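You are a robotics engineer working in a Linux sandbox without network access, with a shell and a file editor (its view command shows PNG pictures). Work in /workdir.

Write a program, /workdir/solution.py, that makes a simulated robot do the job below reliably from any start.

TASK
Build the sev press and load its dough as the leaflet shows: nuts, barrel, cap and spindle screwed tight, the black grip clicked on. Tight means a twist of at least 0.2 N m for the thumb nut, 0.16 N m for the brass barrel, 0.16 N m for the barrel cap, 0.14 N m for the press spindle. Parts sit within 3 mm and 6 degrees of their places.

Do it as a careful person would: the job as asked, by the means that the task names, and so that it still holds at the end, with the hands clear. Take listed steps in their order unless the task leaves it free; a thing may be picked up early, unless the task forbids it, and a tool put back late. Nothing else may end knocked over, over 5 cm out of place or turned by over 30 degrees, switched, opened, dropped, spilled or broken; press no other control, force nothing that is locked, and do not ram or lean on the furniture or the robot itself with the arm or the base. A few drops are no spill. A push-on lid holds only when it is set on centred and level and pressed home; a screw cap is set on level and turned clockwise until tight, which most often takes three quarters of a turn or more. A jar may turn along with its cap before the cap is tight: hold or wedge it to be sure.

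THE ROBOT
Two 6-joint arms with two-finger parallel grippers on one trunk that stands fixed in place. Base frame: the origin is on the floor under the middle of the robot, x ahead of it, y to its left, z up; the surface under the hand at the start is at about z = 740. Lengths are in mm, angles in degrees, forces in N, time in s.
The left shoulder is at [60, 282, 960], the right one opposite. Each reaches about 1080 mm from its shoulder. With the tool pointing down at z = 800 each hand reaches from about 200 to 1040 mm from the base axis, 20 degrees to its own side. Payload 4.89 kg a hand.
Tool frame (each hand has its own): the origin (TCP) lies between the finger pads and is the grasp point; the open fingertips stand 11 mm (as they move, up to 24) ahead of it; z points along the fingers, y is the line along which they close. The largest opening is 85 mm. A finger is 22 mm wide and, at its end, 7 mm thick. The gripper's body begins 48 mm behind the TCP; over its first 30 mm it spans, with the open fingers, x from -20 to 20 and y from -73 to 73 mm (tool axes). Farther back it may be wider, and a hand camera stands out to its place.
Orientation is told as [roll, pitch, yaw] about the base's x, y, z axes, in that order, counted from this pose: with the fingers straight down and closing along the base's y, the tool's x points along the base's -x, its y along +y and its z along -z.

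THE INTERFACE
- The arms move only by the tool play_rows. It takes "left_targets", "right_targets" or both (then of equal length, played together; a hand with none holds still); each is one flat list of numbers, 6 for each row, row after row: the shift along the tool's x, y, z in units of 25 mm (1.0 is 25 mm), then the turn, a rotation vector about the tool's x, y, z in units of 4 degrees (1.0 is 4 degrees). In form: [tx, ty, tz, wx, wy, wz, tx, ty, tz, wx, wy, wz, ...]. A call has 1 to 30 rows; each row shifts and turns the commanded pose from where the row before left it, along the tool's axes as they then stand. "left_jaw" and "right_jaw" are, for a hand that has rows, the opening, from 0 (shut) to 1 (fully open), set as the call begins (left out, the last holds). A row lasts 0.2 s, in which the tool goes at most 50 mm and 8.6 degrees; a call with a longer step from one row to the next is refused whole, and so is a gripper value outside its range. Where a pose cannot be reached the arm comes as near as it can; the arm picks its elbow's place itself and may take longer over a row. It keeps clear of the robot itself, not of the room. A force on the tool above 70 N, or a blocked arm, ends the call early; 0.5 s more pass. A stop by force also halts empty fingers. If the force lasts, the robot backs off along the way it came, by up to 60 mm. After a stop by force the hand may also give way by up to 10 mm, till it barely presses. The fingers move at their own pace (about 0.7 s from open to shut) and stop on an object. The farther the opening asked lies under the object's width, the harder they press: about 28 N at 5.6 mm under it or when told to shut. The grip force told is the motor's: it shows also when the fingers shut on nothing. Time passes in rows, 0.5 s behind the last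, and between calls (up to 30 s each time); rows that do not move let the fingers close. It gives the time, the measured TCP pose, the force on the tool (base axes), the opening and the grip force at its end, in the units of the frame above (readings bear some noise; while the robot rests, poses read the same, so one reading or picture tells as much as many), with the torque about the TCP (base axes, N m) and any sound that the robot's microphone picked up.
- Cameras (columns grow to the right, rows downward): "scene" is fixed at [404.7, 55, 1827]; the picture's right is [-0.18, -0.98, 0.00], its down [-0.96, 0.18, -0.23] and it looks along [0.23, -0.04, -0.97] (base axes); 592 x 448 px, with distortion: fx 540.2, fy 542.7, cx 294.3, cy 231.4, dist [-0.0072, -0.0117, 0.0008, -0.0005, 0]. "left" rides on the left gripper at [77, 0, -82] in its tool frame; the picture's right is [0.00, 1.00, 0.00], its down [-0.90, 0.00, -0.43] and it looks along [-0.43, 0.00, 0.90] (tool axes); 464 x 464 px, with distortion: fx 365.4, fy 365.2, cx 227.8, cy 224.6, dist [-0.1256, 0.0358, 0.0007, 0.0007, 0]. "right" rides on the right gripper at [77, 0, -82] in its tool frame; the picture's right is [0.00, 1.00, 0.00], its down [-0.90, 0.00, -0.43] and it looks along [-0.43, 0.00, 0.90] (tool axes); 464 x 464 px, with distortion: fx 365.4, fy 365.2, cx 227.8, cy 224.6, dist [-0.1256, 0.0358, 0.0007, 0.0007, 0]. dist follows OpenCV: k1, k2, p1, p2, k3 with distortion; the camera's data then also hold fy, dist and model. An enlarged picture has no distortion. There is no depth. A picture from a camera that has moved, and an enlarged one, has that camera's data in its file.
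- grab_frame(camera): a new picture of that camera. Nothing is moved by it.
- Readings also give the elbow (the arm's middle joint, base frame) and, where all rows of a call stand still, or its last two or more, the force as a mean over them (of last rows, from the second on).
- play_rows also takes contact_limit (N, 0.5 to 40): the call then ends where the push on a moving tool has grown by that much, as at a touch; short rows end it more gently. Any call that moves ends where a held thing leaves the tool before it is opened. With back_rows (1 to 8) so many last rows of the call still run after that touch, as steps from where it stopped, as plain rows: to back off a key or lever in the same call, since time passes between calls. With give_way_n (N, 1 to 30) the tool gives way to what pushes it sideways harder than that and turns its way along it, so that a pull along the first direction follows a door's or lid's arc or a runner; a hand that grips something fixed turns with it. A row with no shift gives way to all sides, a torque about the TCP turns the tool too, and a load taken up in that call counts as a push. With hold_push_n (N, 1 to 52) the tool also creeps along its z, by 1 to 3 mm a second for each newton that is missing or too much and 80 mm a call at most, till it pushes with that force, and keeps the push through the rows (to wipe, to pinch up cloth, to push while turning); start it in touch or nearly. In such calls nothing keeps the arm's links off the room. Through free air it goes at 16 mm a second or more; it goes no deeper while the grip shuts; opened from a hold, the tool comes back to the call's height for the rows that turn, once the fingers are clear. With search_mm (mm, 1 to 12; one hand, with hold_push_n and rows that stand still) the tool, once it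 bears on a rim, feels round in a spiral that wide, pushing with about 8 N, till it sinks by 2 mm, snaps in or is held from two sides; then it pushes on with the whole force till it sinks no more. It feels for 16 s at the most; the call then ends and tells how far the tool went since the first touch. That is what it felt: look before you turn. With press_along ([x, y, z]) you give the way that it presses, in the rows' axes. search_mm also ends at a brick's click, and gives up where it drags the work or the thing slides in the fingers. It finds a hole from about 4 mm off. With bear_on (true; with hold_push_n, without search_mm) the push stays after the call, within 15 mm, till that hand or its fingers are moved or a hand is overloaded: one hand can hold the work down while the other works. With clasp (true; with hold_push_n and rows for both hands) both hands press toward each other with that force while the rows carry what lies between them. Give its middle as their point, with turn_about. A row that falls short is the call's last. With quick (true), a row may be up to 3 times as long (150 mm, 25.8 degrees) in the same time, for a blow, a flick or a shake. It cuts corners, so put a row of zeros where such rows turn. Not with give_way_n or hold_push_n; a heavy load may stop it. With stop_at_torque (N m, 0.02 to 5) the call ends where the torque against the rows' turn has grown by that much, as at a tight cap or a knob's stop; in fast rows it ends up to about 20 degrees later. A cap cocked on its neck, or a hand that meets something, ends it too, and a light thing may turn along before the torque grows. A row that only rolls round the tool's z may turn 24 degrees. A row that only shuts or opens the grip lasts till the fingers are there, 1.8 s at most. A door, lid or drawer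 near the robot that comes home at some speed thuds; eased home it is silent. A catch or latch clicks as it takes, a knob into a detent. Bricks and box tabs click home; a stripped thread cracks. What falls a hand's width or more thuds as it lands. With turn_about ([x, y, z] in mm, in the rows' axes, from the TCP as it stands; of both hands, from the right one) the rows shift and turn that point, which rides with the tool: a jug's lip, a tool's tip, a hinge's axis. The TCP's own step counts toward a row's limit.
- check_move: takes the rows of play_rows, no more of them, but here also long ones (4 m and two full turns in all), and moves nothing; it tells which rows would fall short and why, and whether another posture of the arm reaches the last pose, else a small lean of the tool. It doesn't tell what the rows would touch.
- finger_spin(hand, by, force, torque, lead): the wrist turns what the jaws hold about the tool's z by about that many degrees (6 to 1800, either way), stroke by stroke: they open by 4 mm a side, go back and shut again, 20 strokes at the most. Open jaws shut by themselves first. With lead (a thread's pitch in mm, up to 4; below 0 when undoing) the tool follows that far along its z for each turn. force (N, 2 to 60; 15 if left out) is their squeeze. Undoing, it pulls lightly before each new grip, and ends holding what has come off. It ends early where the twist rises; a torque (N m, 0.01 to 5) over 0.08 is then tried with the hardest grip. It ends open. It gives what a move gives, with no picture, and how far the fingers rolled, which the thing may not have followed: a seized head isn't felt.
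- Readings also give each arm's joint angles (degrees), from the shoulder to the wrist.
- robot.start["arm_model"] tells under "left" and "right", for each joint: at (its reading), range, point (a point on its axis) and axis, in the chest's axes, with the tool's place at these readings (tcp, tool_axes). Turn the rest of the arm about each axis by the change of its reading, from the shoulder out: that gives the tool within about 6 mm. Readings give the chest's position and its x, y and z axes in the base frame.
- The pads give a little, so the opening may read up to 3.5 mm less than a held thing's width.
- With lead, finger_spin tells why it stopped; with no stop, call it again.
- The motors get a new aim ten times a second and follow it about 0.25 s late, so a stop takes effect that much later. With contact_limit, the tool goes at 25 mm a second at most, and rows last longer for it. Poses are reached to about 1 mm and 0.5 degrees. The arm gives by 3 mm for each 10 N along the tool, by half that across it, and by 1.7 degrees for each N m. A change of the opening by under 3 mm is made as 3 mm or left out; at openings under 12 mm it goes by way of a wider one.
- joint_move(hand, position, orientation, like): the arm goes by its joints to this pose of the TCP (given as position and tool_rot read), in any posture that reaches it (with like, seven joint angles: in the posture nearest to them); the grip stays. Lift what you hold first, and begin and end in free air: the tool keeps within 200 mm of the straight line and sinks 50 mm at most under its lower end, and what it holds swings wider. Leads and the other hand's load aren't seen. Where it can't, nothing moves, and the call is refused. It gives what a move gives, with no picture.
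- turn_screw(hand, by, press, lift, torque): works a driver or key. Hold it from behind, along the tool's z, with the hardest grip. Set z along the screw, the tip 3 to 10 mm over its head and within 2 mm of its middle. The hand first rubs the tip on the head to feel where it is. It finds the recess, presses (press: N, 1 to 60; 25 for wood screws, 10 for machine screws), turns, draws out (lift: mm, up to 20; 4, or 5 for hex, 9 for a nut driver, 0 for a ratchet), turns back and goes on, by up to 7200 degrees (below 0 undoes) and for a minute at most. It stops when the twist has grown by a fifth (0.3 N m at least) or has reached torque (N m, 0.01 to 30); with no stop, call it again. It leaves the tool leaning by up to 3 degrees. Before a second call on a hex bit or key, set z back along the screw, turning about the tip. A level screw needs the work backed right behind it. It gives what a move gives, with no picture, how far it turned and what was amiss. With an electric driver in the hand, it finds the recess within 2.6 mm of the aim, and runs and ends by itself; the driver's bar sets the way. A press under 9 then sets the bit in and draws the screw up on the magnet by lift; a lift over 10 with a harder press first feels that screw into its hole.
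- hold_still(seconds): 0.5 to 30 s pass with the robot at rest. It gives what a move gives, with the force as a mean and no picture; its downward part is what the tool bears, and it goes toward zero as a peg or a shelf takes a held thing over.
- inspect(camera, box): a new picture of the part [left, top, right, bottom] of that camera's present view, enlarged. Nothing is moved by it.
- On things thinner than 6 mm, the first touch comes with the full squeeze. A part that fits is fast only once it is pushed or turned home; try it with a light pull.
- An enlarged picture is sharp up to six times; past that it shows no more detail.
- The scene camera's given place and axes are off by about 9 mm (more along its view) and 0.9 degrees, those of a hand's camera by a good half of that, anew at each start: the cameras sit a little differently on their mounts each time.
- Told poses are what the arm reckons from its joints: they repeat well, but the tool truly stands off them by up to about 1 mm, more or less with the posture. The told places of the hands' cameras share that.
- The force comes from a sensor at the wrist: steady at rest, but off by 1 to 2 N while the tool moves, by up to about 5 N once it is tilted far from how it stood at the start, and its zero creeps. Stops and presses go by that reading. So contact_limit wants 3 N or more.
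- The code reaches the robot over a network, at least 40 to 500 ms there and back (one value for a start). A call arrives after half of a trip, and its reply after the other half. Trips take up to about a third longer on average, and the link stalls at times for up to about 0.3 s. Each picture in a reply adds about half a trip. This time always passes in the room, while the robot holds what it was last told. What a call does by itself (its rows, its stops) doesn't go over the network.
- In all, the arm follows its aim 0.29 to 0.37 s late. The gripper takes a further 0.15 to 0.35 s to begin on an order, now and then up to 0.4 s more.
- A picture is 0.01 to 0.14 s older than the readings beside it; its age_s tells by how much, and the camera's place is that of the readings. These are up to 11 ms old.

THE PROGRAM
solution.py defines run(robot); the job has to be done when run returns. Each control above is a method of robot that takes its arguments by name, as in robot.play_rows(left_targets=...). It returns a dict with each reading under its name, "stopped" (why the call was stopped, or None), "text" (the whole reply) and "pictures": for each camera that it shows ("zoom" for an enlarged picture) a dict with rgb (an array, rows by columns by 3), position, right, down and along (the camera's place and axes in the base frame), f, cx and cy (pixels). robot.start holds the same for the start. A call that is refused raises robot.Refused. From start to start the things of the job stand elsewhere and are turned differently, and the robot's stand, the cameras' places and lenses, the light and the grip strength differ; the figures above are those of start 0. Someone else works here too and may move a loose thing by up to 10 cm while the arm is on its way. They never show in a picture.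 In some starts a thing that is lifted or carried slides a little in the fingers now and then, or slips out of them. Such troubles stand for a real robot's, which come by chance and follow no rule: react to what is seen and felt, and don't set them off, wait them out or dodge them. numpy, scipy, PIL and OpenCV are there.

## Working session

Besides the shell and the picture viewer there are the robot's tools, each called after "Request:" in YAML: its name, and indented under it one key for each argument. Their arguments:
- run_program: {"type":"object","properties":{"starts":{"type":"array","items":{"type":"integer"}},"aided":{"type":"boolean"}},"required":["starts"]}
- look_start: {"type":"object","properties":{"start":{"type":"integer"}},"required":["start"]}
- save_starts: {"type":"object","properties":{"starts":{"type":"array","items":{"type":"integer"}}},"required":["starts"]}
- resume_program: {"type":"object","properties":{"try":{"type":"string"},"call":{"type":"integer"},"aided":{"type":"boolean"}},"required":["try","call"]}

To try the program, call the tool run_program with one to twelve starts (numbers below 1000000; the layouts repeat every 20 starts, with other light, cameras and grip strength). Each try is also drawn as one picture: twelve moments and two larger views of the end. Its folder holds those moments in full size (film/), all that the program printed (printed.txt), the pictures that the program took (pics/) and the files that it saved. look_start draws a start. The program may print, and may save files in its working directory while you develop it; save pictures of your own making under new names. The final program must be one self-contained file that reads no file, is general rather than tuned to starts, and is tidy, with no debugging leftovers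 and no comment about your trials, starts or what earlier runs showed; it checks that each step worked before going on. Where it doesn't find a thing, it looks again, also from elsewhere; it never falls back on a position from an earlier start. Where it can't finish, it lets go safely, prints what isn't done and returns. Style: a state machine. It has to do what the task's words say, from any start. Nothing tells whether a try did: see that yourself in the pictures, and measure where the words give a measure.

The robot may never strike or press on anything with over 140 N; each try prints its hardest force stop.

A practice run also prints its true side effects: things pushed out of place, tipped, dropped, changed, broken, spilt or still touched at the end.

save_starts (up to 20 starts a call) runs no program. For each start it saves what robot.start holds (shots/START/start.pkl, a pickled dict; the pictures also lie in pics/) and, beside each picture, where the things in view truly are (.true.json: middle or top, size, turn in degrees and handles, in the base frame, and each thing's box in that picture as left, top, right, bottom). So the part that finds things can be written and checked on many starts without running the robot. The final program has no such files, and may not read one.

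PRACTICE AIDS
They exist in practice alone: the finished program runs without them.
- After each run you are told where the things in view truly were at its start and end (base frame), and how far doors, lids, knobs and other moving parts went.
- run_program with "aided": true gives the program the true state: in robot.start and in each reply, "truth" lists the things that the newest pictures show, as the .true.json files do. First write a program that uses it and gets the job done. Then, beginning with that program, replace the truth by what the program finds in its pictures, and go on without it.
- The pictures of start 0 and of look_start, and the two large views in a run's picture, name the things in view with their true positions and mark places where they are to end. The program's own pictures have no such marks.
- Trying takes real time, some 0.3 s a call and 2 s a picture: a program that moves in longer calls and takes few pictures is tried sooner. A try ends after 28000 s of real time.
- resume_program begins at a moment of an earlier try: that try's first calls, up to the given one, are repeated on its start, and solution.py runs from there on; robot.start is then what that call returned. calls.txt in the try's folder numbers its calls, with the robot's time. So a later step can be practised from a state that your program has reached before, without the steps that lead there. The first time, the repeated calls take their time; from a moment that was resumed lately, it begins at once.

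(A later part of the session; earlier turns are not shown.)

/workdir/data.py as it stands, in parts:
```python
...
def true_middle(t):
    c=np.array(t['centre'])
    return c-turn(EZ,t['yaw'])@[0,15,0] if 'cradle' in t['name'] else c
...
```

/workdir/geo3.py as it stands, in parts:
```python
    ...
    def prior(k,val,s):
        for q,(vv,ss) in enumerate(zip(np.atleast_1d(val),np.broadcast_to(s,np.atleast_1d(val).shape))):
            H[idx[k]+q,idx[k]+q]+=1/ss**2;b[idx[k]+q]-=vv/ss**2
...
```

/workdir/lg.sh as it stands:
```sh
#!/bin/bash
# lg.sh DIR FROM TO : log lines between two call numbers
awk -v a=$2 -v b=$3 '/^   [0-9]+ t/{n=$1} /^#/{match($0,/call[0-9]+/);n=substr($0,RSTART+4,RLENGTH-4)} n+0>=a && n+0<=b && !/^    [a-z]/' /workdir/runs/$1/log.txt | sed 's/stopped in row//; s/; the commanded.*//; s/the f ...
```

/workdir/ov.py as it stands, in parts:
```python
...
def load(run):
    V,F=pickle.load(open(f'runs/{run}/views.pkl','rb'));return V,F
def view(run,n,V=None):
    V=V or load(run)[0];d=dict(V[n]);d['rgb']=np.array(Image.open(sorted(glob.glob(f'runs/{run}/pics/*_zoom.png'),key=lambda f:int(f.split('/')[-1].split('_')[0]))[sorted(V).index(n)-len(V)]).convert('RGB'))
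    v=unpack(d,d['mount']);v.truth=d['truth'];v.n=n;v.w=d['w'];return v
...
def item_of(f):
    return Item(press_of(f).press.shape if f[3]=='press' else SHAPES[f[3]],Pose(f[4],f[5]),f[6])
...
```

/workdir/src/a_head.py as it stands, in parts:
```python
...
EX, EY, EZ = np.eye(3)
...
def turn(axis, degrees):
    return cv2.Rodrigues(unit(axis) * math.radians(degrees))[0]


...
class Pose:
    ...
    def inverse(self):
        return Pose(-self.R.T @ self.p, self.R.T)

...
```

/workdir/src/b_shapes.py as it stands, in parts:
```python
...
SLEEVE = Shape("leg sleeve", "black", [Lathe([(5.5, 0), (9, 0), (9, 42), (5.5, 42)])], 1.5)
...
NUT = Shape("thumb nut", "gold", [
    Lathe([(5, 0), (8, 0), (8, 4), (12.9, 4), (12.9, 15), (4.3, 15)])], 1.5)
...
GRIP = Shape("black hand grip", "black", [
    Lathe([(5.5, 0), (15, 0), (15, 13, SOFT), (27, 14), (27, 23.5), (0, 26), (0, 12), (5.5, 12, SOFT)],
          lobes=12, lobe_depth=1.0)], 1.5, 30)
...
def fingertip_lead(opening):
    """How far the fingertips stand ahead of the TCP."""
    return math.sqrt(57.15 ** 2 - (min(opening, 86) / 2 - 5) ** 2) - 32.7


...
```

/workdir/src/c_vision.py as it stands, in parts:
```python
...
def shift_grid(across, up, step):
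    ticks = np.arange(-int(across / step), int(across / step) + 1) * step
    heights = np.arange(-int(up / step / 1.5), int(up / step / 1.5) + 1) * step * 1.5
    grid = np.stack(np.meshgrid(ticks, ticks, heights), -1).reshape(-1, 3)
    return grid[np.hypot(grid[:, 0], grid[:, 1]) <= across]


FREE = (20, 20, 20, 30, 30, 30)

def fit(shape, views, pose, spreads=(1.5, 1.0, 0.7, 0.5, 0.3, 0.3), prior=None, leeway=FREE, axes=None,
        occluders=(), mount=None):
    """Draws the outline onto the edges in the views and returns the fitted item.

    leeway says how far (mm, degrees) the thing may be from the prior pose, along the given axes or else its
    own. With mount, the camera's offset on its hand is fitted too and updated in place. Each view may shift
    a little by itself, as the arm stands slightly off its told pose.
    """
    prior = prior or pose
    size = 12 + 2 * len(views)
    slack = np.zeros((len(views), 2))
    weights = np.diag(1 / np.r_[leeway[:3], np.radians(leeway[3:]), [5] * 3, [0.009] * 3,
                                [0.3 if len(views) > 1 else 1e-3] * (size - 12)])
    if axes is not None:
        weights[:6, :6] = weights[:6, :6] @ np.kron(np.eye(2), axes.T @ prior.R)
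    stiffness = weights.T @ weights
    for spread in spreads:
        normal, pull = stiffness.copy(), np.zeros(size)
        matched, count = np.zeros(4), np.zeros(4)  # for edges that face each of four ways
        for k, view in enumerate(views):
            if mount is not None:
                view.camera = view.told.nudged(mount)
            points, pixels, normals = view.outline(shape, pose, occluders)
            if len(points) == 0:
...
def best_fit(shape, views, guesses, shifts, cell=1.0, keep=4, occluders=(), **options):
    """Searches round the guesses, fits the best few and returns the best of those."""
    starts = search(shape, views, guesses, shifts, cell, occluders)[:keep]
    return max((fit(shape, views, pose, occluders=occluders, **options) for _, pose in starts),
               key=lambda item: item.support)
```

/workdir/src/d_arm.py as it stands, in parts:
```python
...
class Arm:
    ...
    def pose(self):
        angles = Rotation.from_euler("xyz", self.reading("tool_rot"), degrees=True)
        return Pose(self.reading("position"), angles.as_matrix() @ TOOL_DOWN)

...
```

```bash
cd /workdir && ./lg.sh 014_start2 172 205 170 | sed 's/ F\[[^]]*\]//'; ./lg.sh 014_start2 499 545 190 | sed 's/ r\[[^,]*,[^,]*,/ r[/'
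```

```text
   172 t264.9 l n13 hold=3.5 p[604.7,202.8,835.1] r[0.1,0.0,-161.9] T[0.06,-0.01,0.02] w24.8 g23.2   
   173 t267.0 l n7 contact=5 p[604.7,202.8,835.1] r[0.2,0.0,-161.9] T[-0.03,-0.01,0.01] w24.8 g23.0 STOP  7 : touch
   174 t268.4 l n1 jaw=34.8 p[604.8,202.9,835.1] r[0.2,0.0,-161.9] T[0.03,-0.01,-0.02] w35.2 g0.0   
# screw thumb nut call174 t268.4
   175 t272.1 l n14  p[606.2,202.9,835.2] r[0.0,0.0,154.2] T[0.05,-0.07,-0.01] w35.2 g0.1   
   176 t273.3 l n1  p[605.5,202.0,835.3] r[0.0,0.0,154.5] T[-0.02,-0.03,-0.01] w35.2 g0.1   
   177 t274.7 l n1 jaw=0 p[605.6,202.1,835.3] r[0.0,0.0,154.7] T[0.05,-0.04,0.0] w24.8 g23.1   
   178 t278.9 l n14 hold=3 stop=0.18 p[605.0,202.8,833.9] r[-0.2,0.1,-171.7] T[0.11,-0.02,0.01] w23.5 g22.4   
   179 t280.3 l n1 jaw=35.8 p[605.0,202.8,833.3] r[0.1,-0.2,-171.6] T[0.03,0.02,-0.01] w36.0 g0.2   
   180 t284.2 l n15  p[605.8,202.3,834.0] r[0.1,-0.1,154.5] T[0.05,-0.08,-0.01] w36.0 g0.1   
   181 t285.6 l n1 jaw=0 p[605.8,202.2,834.1] r[0.1,-0.1,154.5] T[0.04,-0.08,-0.01] w25.2 g23.0   
   182 t289.8 l n14 hold=3 stop=0.18 p[606.1,203.0,832.9] r[-0.3,0.0,-171.6] T[0.08,-0.12,0.01] w23.5 g23.2   
   183 t291.3 l n1 jaw=35.8 p[605.5,202.3,832.8] r[-0.3,0.0,-171.7] T[0.0,-0.06,-0.02] w36.0 g0.0   
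   184 t295.1 l n15  p[605.5,202.5,832.5] r[0.2,0.2,154.5] T[-0.03,0.0,-0.01] w36.0 g0.1   
   185 t296.5 l n1 jaw=0 p[605.6,202.7,832.6] r[0.2,0.2,154.5] T[0.02,-0.03,-0.02] w24.8 g23.1   
   186 t300.7 l n14 hold=3 stop=0.18 p[605.5,202.9,831.6] r[0.0,0.1,-171.4] T[-0.01,-0.05,0.0] w23.5 g22.7   
   187 t302.5 l n1 jaw=35.8 p[605.5,202.9,831.6] r[0.0,0.0,-171.6] T[0.04,-0.05,-0.01] w36.0 g0.1   
   188 t306.4 l n15  p[605.8,202.1,831.1] r[0.0,0.0,154.4] T[0.02,-0.02,-0.01] w36.0 g0.1   
   189 t307.4 l n1  p[605.8,202.1,831.1] r[0.0,0.0,154.3] T[0.02,-0.04,-0.01] w36.0 g0.1   
   190 t308.4 l n1  p[604.9,202.4,832.1] r[0.0,0.0,154.3] T[0.03,0.0,-0.01] w36.0 g0.0   
   191 t310.0 l n1 jaw=0 p[605.0,202.6,832.2] r[0.0,0.0,154.8] T[0.03,-0.01,-0.03] w24.8 g23.6   
   192 t314.3 l n14 hold=3 stop=0.18 p[604.9,202.8,831.0] r[0.2,0.1,-171.5] T[0.05,-0.05,0.03] w23.5 g22.9   
   193 t315.7 l n1 jaw=35.8 p[604.9,202.7,831.0] r[0.2,0.1,-171.5] T[0.03,-0.02,-0.01] w36.0 g0.1   
   194 t319.6 l n15  p[606.0,202.4,830.5] r[0.1,-0.1,154.4] T[0.03,-0.04,0.0] w36.0 g0.0   
   195 t321.2 l n1 jaw=0 p[605.9,202.2,830.6] r[0.1,-0.1,154.4] T[0.03,-0.05,-0.02] w24.8 g22.7   
   196 t323.1 l n14 hold=3 stop=0.18 p[603.9,201.3,829.8] r[0.3,0.0,67.0] T[-0.03,-0.03,-0.36] w23.5 g22.7 STOP  6 : the torque grew by the amount asked
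   197 t324.1 l n1  p[603.8,201.4,829.8] r[0.2,0.0,61.9] T[-0.01,0.01,0.34] w24.5 g22.9   
   198 t325.5 l n1 jaw=35.8 p[603.8,201.4,829.8] r[0.2,0.0,61.4] T[0.01,-0.01,0.0] w35.5 g0.0   
   199 t327.0 l n3  p[603.9,201.5,865.8] r[0.2,0.0,61.4] T[0.01,-0.05,-0.02] w35.5 g0.0   
# check thumb nut call199 t327.0
   200 t328.7 l n1 jaw=85 p[605.9,202.4,886.2] r[0.1,0.0,61.4] T[0.03,0.03,-0.02] w84.8 g0.1   
  > see_press.best_fit v[202] press sc0.62 su251 p[637.8,152.7,739.8] tilt0.0 yaw33.5 TRUE [638.0,153.0,774.0] tilt0 z[740.0,808.0]
  > check.best_fit v[201] thumb nut sc0.75 su65 p[604.7,202.8,802.1] tilt1.0 yaw33.5 TRUE [605.0,203.0,809.0] tilt0 z[802.0,817.0]
# next_step thumb nut call202 t328.7
# locate thumb nut call202 t328.7
   203 t331.3 l n4 jaw=85 p[525.5,341.6,862.0] r[-0.4,0.3,66.9] T[0.06,0.01,0.0] w84.8 g0.1   
   205 t333.5 l n6 jaw=85 p[525.7,340.9,861.9] r[0.1,0.4,-53.1] T[0.08,0.0,-0.02] w84.8 g0.0   
  > locate.recognise v[204,206] thumb nut sc0.83 su137 p[526.2,342.2,748.9] tilt0.5 yaw-0.0 TRUE [526.0,342.0,756.0] tilt0 z[749.0,764.0]
   499 t829.0 r n1 jaw=35.5 p[635.4,151.6,949.6] r[18.2] F[0.0,-0.2,-0.2] T[0.05,0.0,-0.01] w35.5 g0.0   
# screw press spindle call499 t829.0
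   500 t831.6 r n9  p[636.4,152.5,949.3] r[-161.6] F[-0.5,-0.3,-0.4] T[0.08,-0.08,0.02] w35.5 g0.1   
   501 t833.0 r n1 jaw=0 p[636.4,152.6,949.4] r[-161.5] F[-0.6,0.8,0.2] T[0.02,-0.05,0.01] w26.0 g23.1   
   502 t837.2 r n14 hold=3 stop=0.18 p[636.4,152.7,945.4] r[-127.6] F[0.9,-0.6,2.4] T[0.17,0.09,0.04] w25.5 g22.4   
   503 t838.6 r n1 jaw=35.4 p[636.2,152.4,945.0] r[-127.6] F[0.1,-1.3,-0.4] T[0.21,0.01,0.03] w35.5 g0.0   
   504 t842.4 r n15  p[636.7,152.1,945.4] r[-161.7] F[0.5,-0.4,-0.5] T[0.09,0.07,0.0] w35.5 g0.1   
   505 t844.0 r n1 jaw=0 p[636.7,152.3,945.6] r[-161.6] F[0.2,1.1,-0.4] T[0.12,0.1,0.03] w25.5 g23.0   
   506 t848.2 r n14 hold=3 stop=0.18 p[636.6,152.7,942.1] r[-127.7] F[1.6,2.7,1.9] T[0.08,0.04,0.04] w25.2 g22.5   
   507 t849.5 r n1 jaw=35.4 p[636.0,151.9,941.0] r[-127.8] F[0.1,-0.7,-0.1] T[0.12,0.02,0.0] w35.5 g0.1   
   508 t853.3 r n15  p[637.0,152.4,941.9] r[-161.8] F[-0.3,-0.3,-0.6] T[0.09,-0.05,0.01] w35.5 g0.1   
   509 t854.3 r n1  p[636.2,151.6,942.3] r[-161.8] F[-0.3,-0.4,0.3] T[0.08,-0.03,0.0] w35.2 g0.0   
   510 t855.9 r n1 jaw=0 p[635.9,152.2,942.5] r[-161.8] F[-0.8,2.5,0.5] T[0.1,0.01,0.01] w25.2 g23.1   
   511 t860.1 r n14 hold=3 stop=0.18 p[636.2,152.2,938.7] r[-127.3] F[-0.9,0.8,1.9] T[-0.01,0.01,0.03] w25.2 g23.2   
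   512 t861.5 r n1 jaw=35.4 p[636.1,152.2,937.6] r[-127.4] F[0.2,0.3,0.4] T[-0.01,0.02,0.02] w35.2 g0.1   
   513 t865.4 r n15  p[636.5,151.7,938.5] r[-161.9] F[0.2,-0.4,-1.0] T[0.09,0.03,0.01] w35.2 g0.1   
   514 t866.8 r n1 jaw=0 p[636.2,152.2,938.7] r[-161.8] F[-0.7,1.6,-0.5] T[0.22,-0.01,0.02] w25.5 g22.6   
   515 t869.8 r n14 hold=3 stop=0.18 p[636.0,152.5,936.1] r[4.1] F[0.1,1.3,-0.3] T[0.07,0.0,-0.02] w25.5 g22.7 STOP  10 : the torque grew by the amount asked
   516 t870.8 r n1  p[636.1,152.6,936.1] r[-0.7] F[-0.4,0.0,-0.6] T[0.08,-0.07,0.37] w25.5 g22.3   
   517 t872.2 r n1 jaw=35.4 p[636.1,152.6,936.1] r[-1.2] F[-0.2,-0.1,-0.8] T[0.06,-0.04,0.01] w35.5 g0.0   
   518 t873.7 r n3  p[636.5,152.4,971.5] r[-1.2] F[-0.4,-0.1,-1.0] T[0.04,-0.09,0.0] w35.5 g0.1   
# check press spindle call518 t873.7
   519 t875.4 r n1 jaw=85 p[636.1,151.9,1004.2] r[-1.2] F[0.2,-0.9,-0.7] T[0.15,0.01,0.01] w85.2 g0.0   
  > see_press.best_fit v[521] press sc0.69 su266 p[636.7,151.4,739.9] tilt0.0 yaw32.8 TRUE [638.0,152.0,774.0] tilt0 z[740.0,808.0]
  > check.best_fit v[520] press spindle sc0.62 su53 p[636.7,151.9,865.6] tilt0.2 yaw32.8 TRUE [637.0,152.0,900.0] tilt0 z[866.0,934.0]
# next_step press spindle call521 t875.4
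# locate black hand grip call521 t875.4
   522 t879.6 r n10 jaw=85 p[377.0,-167.0,858.6] r[-41.0] F[0.2,-0.4,0.1] T[0.09,0.02,0.0] w85.2 g0.0   
   524 t881.9 r n6 jaw=85 p[378.5,-168.0,859.9] r[79.1] F[-0.3,-0.3,-0.4] T[0.07,-0.05,0.01] w85.2 g0.0   
  > locate.recognise v[523,525] black hand grip sc0.76 su172 p[378.7,-167.3,739.7] tilt0.4 yaw18.9 TRUE [380.0,-166.0,753.0] tilt0 z[740.0,766.0]
# pick black hand grip call525 t881.9
  > grasp tool0 lean0 Band(width=55,height=19,depth=8) pad[ 0.   0.  11.8] open69
   526 t884.0 r n2 jaw=69 p[379.1,-167.7,805.9] r[79.1] F[0.3,-1.2,-0.7] T[0.2,0.06,0.03] w69.2 g0.1   
  > pick.fit v[523,525,527] black hand grip sc0.77 su253 p[378.7,-167.3,739.8] tilt0.3 yaw19.0 TRUE [380.0,-166.0,753.0] tilt0 z[740.0,766.0]
  > pick.fit v[527] black hand grip sc0.70 su81 p[378.8,-167.2,740.0] tilt0.3 yaw18.9 TRUE [380.0,-166.0,753.0] tilt0 z[740.0,766.0]
   528 t887.4 r n11 contact=4 p[379.4,-167.1,770.4] r[79.1] F[-0.1,-0.7,-0.3] T[0.13,-0.03,0.02] w69.2 g0.1   
   529 t888.4 r n1  p[378.1,-167.5,770.2] r[78.7] F[0.4,-0.8,0.0] T[0.14,0.02,0.01] w69.2 g0.1   
   530 t889.4 r n1  p[379.5,-167.4,771.0] r[78.8] F[-0.3,-0.2,-0.3] T[0.04,-0.06,0.0] w69.2 g0.1   
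   531 t890.4 r n1  p[378.8,-167.1,770.4] r[79.3] F[-0.2,-0.8,-0.2] T[0.16,-0.04,0.01] w69.2 g0.0   
   532 t892.5 r n1 jaw=0 p[378.8,-167.2,770.5] r[79.3] F[0.3,-1.1,0.0] T[0.19,0.03,0.01] w55.5 g23.0   
   533 t894.1 r n4  p[378.7,-167.2,798.6] r[79.3] F[-0.2,-0.5,-1.0] T[0.11,-0.04,0.0] w55.5 g22.6   
# fit_part black hand grip call533 t894.1
   534 t898.5 r n17  p[638.3,151.2,1005.9] r[92.5] F[0.0,-0.7,-1.0] T[0.13,0.01,0.01] w55.5 g22.4   
  > see_load.fit v[535] black hand grip sc0.65 su80 p[638.6,150.8,975.3] tilt0.4 yaw32.4 TRUE [639.0,151.0,989.0] tilt0 z[976.0,1002.0]
  > see_load.best_fit v[535] black hand grip sc0.66 su82 p[638.7,150.5,975.5] tilt0.6 yaw32.3 TRUE [639.0,151.0,989.0] tilt0 z[976.0,1002.0]
  > see_press.best_fit v[536,535] press sc0.67 su502 p[636.6,151.2,740.1] tilt0.1 yaw32.9
  > see_seat.fit v[535] press spindle sc0.57 su41 p[636.6,151.9,866.1] tilt0.0 yaw32.9 TRUE [637.0,152.0,900.0] tilt0 z[866.0,934.0]
   537 t901.7 r n3  p[636.5,152.2,970.6] r[92.4] F[-0.1,-0.8,-0.5] T[0.15,-0.02,0.01] w55.5 g22.5   
   538 t904.4 r n7 contact=4 p[636.6,152.2,955.3] r[92.4] F[-0.6,0.1,0.4] T[0.01,-0.06,0.01] w55.5 g22.7 STOP  7 : touch
   539 t905.9 r n1 jaw=64.5 p[636.6,152.1,955.3] r[92.4] F[-0.7,-0.1,-0.6] T[0.03,-0.1,0.0] w64.5 g0.0   
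   540 t907.3 r n3  p[636.3,151.7,989.6] r[92.4] F[-0.7,0.0,-1.2] T[0.03,-0.08,-0.01] w64.5 g0.0   
# click black hand grip call540 t907.3
   541 t908.3 r n1  p[636.4,151.6,989.9] r[92.4] F[-0.2,0.0,-1.2] T[0.04,-0.03,0.01] w64.5 g0.1   
   542 t909.9 r n1 jaw=0 p[636.4,151.6,989.9] r[92.4] F[-0.3,0.0,-1.5] T[0.03,-0.04,0.01] w0.0 g18.6   
   543 t912.1 r n7 contact=4 p[637.0,152.2,974.2] r[92.4] F[-0.5,-0.6,0.4] T[0.11,-0.05,0.0] w0.0 g13.1 STOP  7 : touch
   544 t914.9 r n10 hold=20 p[636.8,152.2,972.6] r[92.4] F[-1.7,-1.7,21.0] T[0.02,0.01,0.01] w0.0 g12.9  snap 
   545 t917.7 r n10 hold=35 p[636.8,152.2,972.5] r[92.4] F[-3.3,-3.2,35.4] T[-0.03,0.08,0.02] w0.0 g13.2   
```

```bash
cd /workdir && cat t20.py; cat dev.py; grep -h -A1 '^# fit_part brass barrel' runs/014_start*/log.txt | cut -c1-150; grep -h -A1 '^# fit_part cradle' runs/014_start*/log.txt | cut -c1-150;  grep -h -B2 -A1 'left the tool' runs/014_start0/log.txt | cut -c1-190 | head -30
```

```text
exec(open('ov.py').read())
import sys
for run in sys.argv[1:]:
    V,F=load(run);print('==',run)
    for a,b in zip(F,F[1:]):
        if a[0]=='see_load' and b[0]=='see_load' and a[1]=='fit':
            d=V[a[2][0]];A,B=item_of(a),item_of(b)
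            tr=[t for t in d['truth'] if NAMES.get(t['name']) is A.shape and np.linalg.norm(A.middle-t['centre'])<40]
            tb=[t for t in d['truth'] if t['name']=='press base']
            off=np.r_[a[8][0][:2]-tb[0]['centre'][:2],a[8][0][2]-740] if tb else np.zeros(3)
            t=tr[0] if tr else None
            e=lambda I:((I.middle-off-true_middle(t))@d['tR']).round(1) if t else ''
            print(f'{a[2][0]:4d} {A.shape.name:16s} firm {A.score:.2f} tilt{A.pose.tilt:4.1f} err{e(A)}  loose {B.score:.2f} tilt{B.pose.tilt:4.1f} err{e(B)} true tilt',t and t['tilt'],'USED' if B.score>A.score+.08 else '')
import os,pickle,glob,json,time
for f in sorted(glob.glob('/workdir/src/[a-i]_*.py')): exec(compile(open(f).read(),f,'exec'))
from PIL import Image
class FakeArm:
    def __init__(s,d,mount=None,opening=85): s.name=d['h'];s.pose=Pose(d['p'],d['R']);s.opening=opening;s.mount=np.zeros(6) if mount is None else mount
def overlay(v,items,z=1,occ=()):
    im=cv2.resize((np.sqrt(v.rgb/255.)*255).astype(np.uint8),None,fx=z,fy=z,interpolation=cv2.INTER_CUBIC)
    for it in items:
        P,uv,n=v.outline(it.shape,it.pose,occ)
        if not len(P): continue
        off,st=v.nearest_edges(uv,n,1.5)
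        for u,o,s in zip(uv,off,st):
            cv2.circle(im,tuple(np.round(((u+.5)*z-.5)*16).astype(int)),14,(0,255,0) if abs(o)<1.3 and s>.4 else (255,0,255),-1,cv2.LINE_AA,4)
    return im
def grid(ims,cols,out,scale=1):
    ims=list(ims);H=max(i.shape[0] for i in ims);W=max(i.shape[1] for i in ims)
    ims=[np.pad(i,((0,H-i.shape[0]),(0,W-i.shape[1]),(0,0))) for i in ims]
    while len(ims)%cols: ims.append(ims[0]*0)
    im=np.vstack([np.hstack(ims[i:i+cols]) for i in range(0,len(ims),cols)])
    if scale!=1: im=cv2.resize(im,None,fx=scale,fy=scale,interpolation=cv2.INTER_AREA)
    Image.fromarray(im).save(out)
NAMES={'press base':BASE,'catch dish':DISH,'leg sleeve':SLEEVE,'three-armed cradle':CRADLE,'steel die':DIE,'dough roll':DOUGH,'white piston':PISTON,'thumb nut':NUT,'brass barrel':BARREL,'barrel cap':CAP,'press spindle':SPINDLE,'black hand grip':GRIP}
def truth(s):
    T={}
    for c in ['scene','left','right']:
        for t in json.load(open(f'/workdir/shots/{s%20}/pics/000_{c}.true.json'))['things']: T[(t['name'],tuple(t['centre']))]=t
    return list(T.values())
class FakeRobot:
    def __init__(s,n=0): s.start=pickle.load(open(f'/workdir/shots/{n}/start.pkl','rb'))
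# fit_part brass barrel call438 t915.3
   439 t919.7 r n15  p[744.0, 37.2, 916.0] r[-0.1, -0.1, 82.3] F[-0.6, 0.1, -1.7] T[-0.01, -0.11, 0.02] w49.2 g27.4   
--
# fit_part brass barrel call386 t789.0
   387 t793.4 r n16  p[709.1, 115.9, 914.5] r[-0.3, -0.2, 89.1] F[0.5, -0.7, -2.5] T[0.09, 0.07, -0.01] w48.9 g35.5   
--
# fit_part brass barrel call376 t621.1
   377 t625.0 r n15  p[638.5, 152.6, 914.4] r[0.1, -0.1, -42.0] F[-0.2, -0.8, -2.7] T[0.16, -0.04, 0.0] w48.5 g22.5   
--
# fit_part brass barrel call350 t571.2
   351 t574.8 r n13  p[739.1, 141.4, 915.7] r[0.1, -0.3, 87.1] F[0.1, 0.2, -2.1] T[-0.03, 0.02, 0.0] w48.9 g25.3   
# fit_part cradle call149 t296.1
   150 t298.6 l n19  p[793.4, 372.8, 874.4] r[-9.5, -0.4, -7.7] F[-0.2, 0.8, 0.9] T[-0.11, -0.03, 0.01] w4.3 g2.0 STOP stopped in row 6 (left hand): t
--
# fit_part cradle call190 t381.0
   191 t386.1 l n19  p[744.8, 38.5, 879.4] r[0.2, -0.1, 68.3] F[0.5, 0.0, -1.3] T[-0.02, 0.07, 0.01] w55.6 g27.6   
--
# fit_part cradle call151 t291.1
   152 t295.5 l n16  p[709.7, 114.2, 867.6] r[0.0, -0.2, -59.6] F[0.5, 0.2, -2.0] T[-0.03, 0.09, 0.03] w68.1 g35.8   
--
# fit_part cradle call143 t221.6
   144 t225.3 l n14  p[638.1, 152.1, 867.9] r[-0.4, 0.1, 63.3] F[0.2, 0.4, -0.8] T[-0.05, 0.05, 0.0] w68.0 g23.2   
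--
# fit_part cradle call148 t231.1
   149 t234.5 l n13  p[738.0, 143.1, 867.3] r[0.4, 0.1, -107.2] F[0.2, 0.5, -1.5] T[-0.1, 0.05, 0.02] w68.1 g24.5   
   149 t296.1 l n4  p[799.3, 409.3, 799.5] r[-10.4, 0.4, 0.2] F[-0.1, -0.4, -0.9] T[0.06, -0.01, -0.01] w68.0 g28.3   
# fit_part cradle call149 t296.1
   150 t298.6 l n19  p[793.4, 372.8, 874.4] r[-9.5, -0.4, -7.7] F[-0.2, 0.8, 0.9] T[-0.11, -0.03, 0.01] w4.3 g2.0 STOP stopped in row 6 (left hand): the held thing left the tool; the command
  SETBACK a move was stopped (stopped in row 6 (left hand): the held thing left the tool; the commanded pose is now the measured one)
# recover cradle call150 t298.6
--
  > pick.fit v[471] dough roll sc0.56 su35 p[721.3, -236.0, 750.5] tilt0.1 yaw23.2 TRUE [721.0, -237.0, 768.0] tilt0 z[749.0, 787.0]
   472 t992.4 r n11 contact=4 p[721.0, -236.0, 797.0] r[0.0, 0.3, 68.5] F[-0.5, 0.3, 0.8] T[-0.03, -0.06, 0.02] w52.0 g0.0   
   473 t994.8 r n1 jaw=35 p[721.1, -236.0, 796.9] r[-0.1, 0.3, 68.5] F[-0.5, 0.4, 0.7] T[-0.05, -0.09, 0.02] w35.5 g0.5 STOP stopped in row 1 (right hand): the held thing left the tool; the 
  SETBACK the fingers did not close on it
--
   664 t1409.2 r n4  p[627.9, -289.9, 809.1] r[0.4, -0.2, 53.7] F[-0.8, 0.9, -0.5] T[-0.14, -0.12, -0.01] w55.6 g27.8   
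# fit_part black hand grip call664 t1409.2
   665 t1411.7 r n15  p[649.3, -229.2, 890.4] r[0.1, 0.2, 58.7] F[-1.0, 0.2, 0.6] T[-0.04, -0.16, -0.01] w0.0 g0.0 STOP stopped in row 6 (right hand): the held thing left the tool; the comma
  SETBACK a move was stopped (stopped in row 6 (right hand): the held thing left the tool; the commanded pose is now the measured one)
# recover black hand grip call665 t1411.7
```

```bash
cd /workdir && python - <<'E'
p='src/c_vision.py';s=open(p).read()
s=s.replace('''def fit(shape, views, pose, spreads=(1.5, 1.0, 0.7, 0.5, 0.3, 0.3), prior=None, leeway=FREE, axes=None,
        occluders=(), mount=None):
    """Draws the outline onto the edges in the views and returns the fitted item.

    leeway says how far (mm, degrees) the thing may be from the prior pose, along the given axes or else its
    own. With mount,''','''def fit(shape, views, pose, spreads=(1.5, 1.0, 0.7, 0.5, 0.3, 0.3), prior=None, leeway=FREE, frame=None,
        occluders=(), mount=None):
    """Draws the outline onto the edges in the views and returns the fitted item.

    leeway says how far (mm, degrees) the thing may be from the prior pose, in the given frame or else in its
    own. With mount,''')
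s=s.replace('''    if axes is not None:
        weights[:6, :6] = weights[:6, :6] @ np.kron(np.eye(2), axes.T @ prior.R)
''','''    if frame:
        there = frame.inverse() @ prior
        lever = np.cross(there.p, there.R.T).T
        weights[:6, :6] = weights[:6, :6] @ np.block([[there.R, lever], [0 * lever, there.R]])
''')
open(p,'w').write(s)
E
cat > t23.py <<'E'
exec(open('ov.py').read())
import sys
def hyps(expected,view,opening):
    shape,tool=expected.shape,view.tool
    pads=tool@Pose([0,0,fingertip_lead(opening)-5])
    firm=fit(shape,[view],expected.pose,leeway=(0.2,0.2,0.2,0.4,0.4,30))
    guesses=[pads@Pose(slid*EZ,turn(EY,tipped))@pads.inverse()@expected.pose@Pose(R=turn(EZ,yaw)) for slid in range(-4,13,2) for tipped in (0,-5,5,-11,11,-20,20) for yaw in ((0,-10,10) if shape is GRIP else (0,))]
    slid=best_fit(shape,[view],guesses,shift_grid(1,0,0.5),0.6,5,prior=expected.pose,leeway=(0.2,0.3,8,1,10,30),frame=pads)
    free=best_fit(shape,[view],guesses,shift_grid(7,0,0.5),0.6,5,prior=expected.pose,leeway=(8,2,8,2,15,30),frame=pads)
    return firm,slid,free
for run in sys.argv[1:]:
    V,F=load(run);print('==',run)
    for a,b in zip(F,F[1:]):
        if a[0]=='see_load' and b[0]=='see_load' and a[1]=='fit':
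            d=V[a[2][0]];A=item_of(a);v=view(run,a[2][0],V)
            tr=[t for t in d['truth'] if NAMES.get(t['name']) is A.shape and np.linalg.norm(A.middle-t['centre'])<40]
            tb=[t for t in d['truth'] if t['name']=='press base']
            off=np.r_[a[8][0][:2]-tb[0]['centre'][:2],a[8][0][2]-740] if tb else np.zeros(3)
            if not tr or A.shape in(SLEEVE,NUT) and A.score>.6 and a[2][0]%3: continue
            t=tr[0]
            e=lambda I:' '.join(f'{x:4.1f}' for x in ((I.middle-off-true_middle(t))@d['tR']))
            print(f'{a[2][0]:4d} {A.shape.name[-8:]:8s} t{t["tilt"]:2d}',*[f'| {I.score:.2f} su{I.support:4.0f} t{I.pose.tilt:4.1f} {e(I)}' for I in hyps(A,v,d['w'])])
E
(python t23.py 014_start0 014_start2 > v/o1.txt & python t23.py 014_start6 014_start15 > v/o2.txt; wait); cat v/o1.txt v/o2.txt
```

```text
== 014_start0
  56 tch dish t 1 | 0.64 su  80 t 0.7 -0.7  0.4  1.2 | 0.64 su  80 t 0.7 -0.7  0.4  1.2 | 0.64 su  80 t 0.7 -0.7  0.4  1.2
  81 g sleeve t 0 | 0.65 su  50 t 0.4  0.6 -0.7  0.1 | 0.67 su  53 t 0.2  0.5 -0.6  0.2 | 0.68 su  54 t 0.3  0.1 -0.6  0.8
 105 g sleeve t 0 | 0.64 su  51 t 0.4 -0.7  0.5 -0.2 | 0.66 su  52 t 0.5 -0.8  0.5 -0.1 | 0.65 su  51 t 0.4 -0.9  0.5  0.0
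 126 g sleeve t 0 | 0.73 su  64 t 0.4 -0.4 -0.7  0.8 | 0.73 su  64 t 0.5 -0.5 -0.7  0.9 | 0.73 su  64 t 0.5 -0.5 -0.7  1.0
 192 cradle   t 0 | 0.71 su 184 t 0.4  0.3 -0.4  1.6 | 0.71 su 184 t 0.4  0.3 -0.4  1.6 | 0.71 su 184 t 0.4  0.3 -0.4  1.6
 216 humb nut t 1 | 0.62 su  43 t 0.5 -0.9  0.5  0.4 | 0.64 su  44 t 0.7 -0.9  0.5  0.4 | 0.63 su  43 t 0.5 -0.7  0.5  0.2
 264 humb nut t 1 | 0.61 su  43 t 0.5  0.5  1.1 -0.4 | 0.61 su  43 t 0.5  0.4  1.1 -0.3 | 0.62 su  44 t 0.4  0.1  1.1  0.1
 313 humb nut t 0 | 0.62 su  44 t 0.9  0.2 -0.2 -1.4 | 0.60 su  44 t 1.1  0.2 -0.2 -1.8 | 0.68 su  53 t 0.9 -1.2 -0.2  0.3
 420 teel die t 0 | 0.62 su  78 t 0.4 -1.7 -0.2 -0.8 | 0.62 su  78 t 0.3 -1.8 -0.2 -0.7 | 0.63 su  79 t 0.3 -1.8 -0.2 -0.7
 440 s barrel t 0 | 0.74 su 110 t 0.3  0.4 -0.7 -0.4 | 0.74 su 111 t 0.3  0.4 -0.7 -0.4 | 0.74 su 111 t 0.3  0.4 -0.7 -0.3
 513 ugh roll t 3 | 0.33 su  11 t 0.1  0.6  1.0 -0.4 | 0.39 su  17 t 2.6 -4.8  0.9  5.9 | 0.58 su  44 t 3.9 -4.9  0.3  4.9
 543 e piston t 0 | 0.68 su  74 t 0.1  0.8  0.7 -0.1 | 0.68 su  74 t 0.2  0.8  0.7 -0.2 | 0.68 su  74 t 0.2  0.9  0.7 -0.2
 566 rrel cap t 1 | 0.66 su  78 t 0.4  0.2 -0.6 -0.5 | 0.67 su  79 t 0.5  0.2 -0.6 -0.5 | 0.67 su  79 t 0.6  0.1 -0.6 -0.4
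 602  spindle t 1 | 0.62 su  61 t 0.8 -0.7  0.2  0.8 | 0.59 su  62 t 1.1 -1.4  0.2  1.4 | 0.59 su  62 t 1.3 -1.2  0.2  1.1
 617  spindle t 2 | 0.48 su  35 t 0.3 -5.7 -0.7  6.1 | 0.54 su  45 t 1.0 -4.8 -0.6  4.7 | 0.69 su  68 t 0.5 -0.9 -0.4 -0.2
 704 and grip t 0 | 0.71 su  89 t 0.3  0.5  1.2 -1.0 | 0.72 su  90 t 0.4  0.6  1.2 -1.0 | 0.71 su  90 t 0.5  0.7  1.2 -1.1
== 014_start2
  59 tch dish t 0 | 0.68 su  83 t 0.3 -0.5  1.5 -0.5 | 0.69 su  85 t 0.3 -0.6  1.5 -0.5 | 0.68 su  83 t 0.3 -0.5  1.5 -0.5
  81 g sleeve t 0 | 0.64 su  51 t 0.1 -0.3 -0.2 -0.2 | 0.64 su  50 t 0.2 -0.4 -0.2 -0.1 | 0.65 su  51 t 0.2 -0.6 -0.3  0.1
 145 cradle   t 1 | 0.45 su  62 t 2.8  1.5 -0.2 -0.4 | 0.68 su 148 t 0.7  0.2 -0.4 -0.4 | 0.72 su 166 t 0.7 -0.2 -0.5  0.2
 219 humb nut t 1 | 0.70 su  55 t 0.3 -0.4  0.3 -0.2 | 0.70 su  55 t 0.4 -0.6  0.3 -0.1 | 0.72 su  57 t 0.6 -0.9  0.3  0.3
 318 teel die t 0 | 0.62 su  79 t 0.6 -0.1  0.5  0.7 | 0.64 su  82 t 0.6 -0.1  0.5  0.7 | 0.63 su  80 t 0.5 -0.2  0.5  0.8
 378 s barrel t 0 | 0.69 su 101 t 0.2 -0.4  0.8  0.3 | 0.69 su 102 t 0.2 -0.4  0.8  0.3 | 0.69 su 102 t 0.2 -0.4  0.8  0.3
 414 ugh roll t 1 | 0.40 su  21 t 0.7  0.4 -0.8 -0.1 | 0.48 su  27 t 0.8  0.2 -0.6  0.1 | 0.46 su  30 t 2.0 -2.8 -1.1  3.1
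 436 e piston t 0 | 0.71 su  80 t 0.4 -0.5  0.6 -0.8 | 0.71 su  79 t 0.5 -0.5  0.6 -0.8 | 0.71 su  80 t 0.5 -0.5  0.6 -0.8
 457 rrel cap t 0 | 0.69 su  85 t 0.1 -0.2 -0.2 -0.1 | 0.69 su  84 t 0.1 -0.2 -0.2 -0.0 | 0.69 su  85 t 0.1 -0.2 -0.2 -0.0
 491  spindle t 1 | 0.66 su  75 t 0.6 -0.8 -1.1  0.5 | 0.67 su  75 t 0.7 -0.7 -1.0  0.4 | 0.67 su  75 t 0.6 -0.6 -1.0  0.3
 535 and grip t 0 | 0.66 su  80 t 0.4 -0.4 -1.0  0.5 | 0.66 su  81 t 0.5 -0.3 -1.0  0.4 | 0.66 su  82 t 0.6 -0.2 -1.0  0.3
== 014_start6
  60 tch dish t 0 | 0.68 su  85 t 0.3 -0.3 -0.2  0.2 | 0.67 su  84 t 0.3 -0.3 -0.2  0.2 | 0.68 su  85 t 0.3 -0.3 -0.2  0.2
  81 g sleeve t 0 | 0.65 su  51 t 0.3 -0.6  0.3  0.2 | 0.66 su  53 t 0.5 -0.6  0.3  0.3 | 0.66 su  52 t 0.5 -0.7  0.3  0.4
 150 cradle   t 1 | 0.70 su 155 t 0.4 -0.3  0.3 -0.4 | 0.70 su 155 t 0.4 -0.3  0.3 -0.4 | 0.70 su 155 t 0.4 -0.3  0.3 -0.4
 174 humb nut t 0 | 0.67 su  52 t 0.0 -0.7 -0.2  0.4 | 0.67 su  52 t 0.1 -0.7 -0.2  0.4 | 0.68 su  52 t 0.1 -0.8 -0.2  0.5
 225 humb nut t 0 | 0.61 su  45 t 0.2 -0.8  0.3  0.4 | 0.62 su  47 t 0.3 -0.8  0.4  0.5 | 0.62 su  47 t 0.5 -1.0  0.4  0.7
 282 humb nut t 0 | 0.65 su  50 t 0.4 -0.6 -0.0  0.3 | 0.65 su  50 t 0.3 -0.7 -0.0  0.4 | 0.65 su  50 t 0.3 -0.8 -0.0  0.5
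 328 teel die t 1 | 0.63 su  80 t 0.3 -1.0 -0.3 -1.2 | 0.64 su  80 t 0.4 -1.0 -0.3 -1.1 | 0.64 su  80 t 0.5 -1.2 -0.2 -0.9
 352 s barrel t 1 | 0.68 su 103 t 0.7  0.4  0.5 -0.2 | 0.68 su 103 t 0.7  0.4  0.5 -0.2 | 0.68 su 103 t 0.7  0.4  0.5 -0.2
 391 ugh roll t 0 | 0.35 su  15 t 0.4  0.2  1.3  0.7 | 0.44 su  25 t 2.1 -0.3  0.7  0.9 | 0.55 su  39 t 2.8 -3.7  1.4  4.2
 410 ugh roll t 1 | 0.27 su   3 t 0.6  0.7  0.9 -0.3 | 0.46 su  25 t 0.3  0.4  0.2  0.8 | 0.47 su  28 t 1.5 -3.1  1.0  4.3
 437 e piston t 0 | 0.69 su  75 t 0.5 -0.1 -0.5 -1.3 | 0.68 su  75 t 0.6 -0.0 -0.5 -1.4 | 0.69 su  75 t 0.6  0.0 -0.5 -1.4
 459 rrel cap t 1 | 0.68 su  85 t 0.6 -0.2  0.2 -0.5 | 0.69 su  86 t 0.7 -0.1  0.2 -0.6 | 0.68 su  85 t 0.7 -0.1  0.2 -0.6
 496  spindle t 1 | 0.69 su  71 t 0.6  0.4  0.0  0.4 | 0.70 su  73 t 0.7  0.2  0.0  0.8 | 0.70 su  73 t 0.7  0.2  0.0  0.7
 549 and grip t 1 | 0.61 su  73 t 0.7  0.6  0.4 -0.1 | 0.61 su  74 t 0.8  0.6  0.4 -0.1 | 0.61 su  73 t 0.9  0.6  0.4 -0.1
== 014_start15
  59 tch dish t 0 | 0.67 su  82 t 0.3 -0.5 -0.5 -0.2 | 0.68 su  83 t 0.3 -0.6 -0.5 -0.1 | 0.68 su  83 t 0.3 -0.6 -0.5 -0.1
  81 g sleeve t 1 | 0.66 su  61 t 0.8  0.2 -0.2 -0.8 | 0.66 su  61 t 0.8  0.2 -0.2 -0.8 | 0.67 su  61 t 0.8  0.2 -0.2 -0.8
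 153 cradle   t 0 | 0.50 su  70 t 2.2  1.2 -0.5 -0.3 | 0.74 su 168 t 0.2  0.2 -0.6 -0.3 | 0.75 su 173 t 0.3 -0.0 -0.5 -0.0
 176 humb nut t91 | 0.42 su  20 t89.9 -0.1  0.3  0.4 | 0.66 su  76 t90.5 -0.2  0.3 -1.2 | 0.69 su  79 t90.8 -0.8  0.2 -0.4
 192 humb nut t 1 | 0.42 su  47 t 1.0 -0.9 -0.9  0.1 | 0.50 su  52 t 0.8 -0.9 -0.4  0.0 | 0.50 su  52 t 0.7 -0.6 -0.4 -0.3
 255 humb nut t 0 | 0.63 su  50 t 0.4  0.3 -0.1  0.5 | 0.65 su  52 t 0.4  0.3 -0.0  0.5 | 0.65 su  51 t 0.4  0.1  0.0  0.7
 312 humb nut t 0 | 0.63 su  47 t 0.5 -0.9 -0.8  0.3 | 0.63 su  46 t 0.4 -0.9 -0.8  0.4 | 0.64 su  48 t 0.1 -1.3 -0.8  0.8
 367 teel die t 0 | 0.62 su  75 t 0.2  1.3  0.3  0.1 | 0.62 su  77 t 0.2  1.3  0.3  0.1 | 0.62 su  75 t 0.2  1.3  0.3  0.0
 388 s barrel t 1 | 0.75 su 105 t 0.7 -0.4  1.2 -0.3 | 0.75 su 106 t 0.7 -0.4  1.2 -0.4 | 0.75 su 105 t 0.7 -0.4  1.2 -0.3
 462 ugh roll t 0 | 0.40 su  17 t 1.0  0.5  0.3 -0.3 | 0.36 su  20 t 0.2  0.3 -0.4  0.6 | 0.54 su  38 t 2.6 -3.7 -0.5  4.1
 488 e piston t 1 | 0.69 su  74 t 1.1  0.2 -0.5  0.2 | 0.70 su  75 t 1.0  0.2 -0.5  0.2 | 0.69 su  74 t 1.0  0.2 -0.5  0.2
 513 rrel cap t 1 | 0.67 su  80 t 0.6  0.2  0.2 -0.6 | 0.67 su  81 t 0.6  0.2  0.2 -0.6 | 0.67 su  81 t 0.6  0.2  0.1 -0.6
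 558  spindle t 1 | 0.71 su  73 t 0.8 -1.6  0.6  1.0 | 0.71 su  74 t 0.9 -1.3  0.6  0.7 | 0.71 su  74 t 0.9 -1.3  0.6  0.7
 621  spindle t 1 | 0.65 su  63 t 0.9 -1.2  0.6  1.1 | 0.66 su  65 t 0.9 -1.3  0.6  0.8 | 0.67 su  65 t 0.4 -1.6  0.6  1.4
 671 and grip t 0 | 0.65 su  77 t 0.4  0.1  0.5 -0.1 | 0.65 su  77 t 0.4  0.1  0.5 -0.2 | 0.64 su  78 t 0.5  0.3  0.5 -0.3
```

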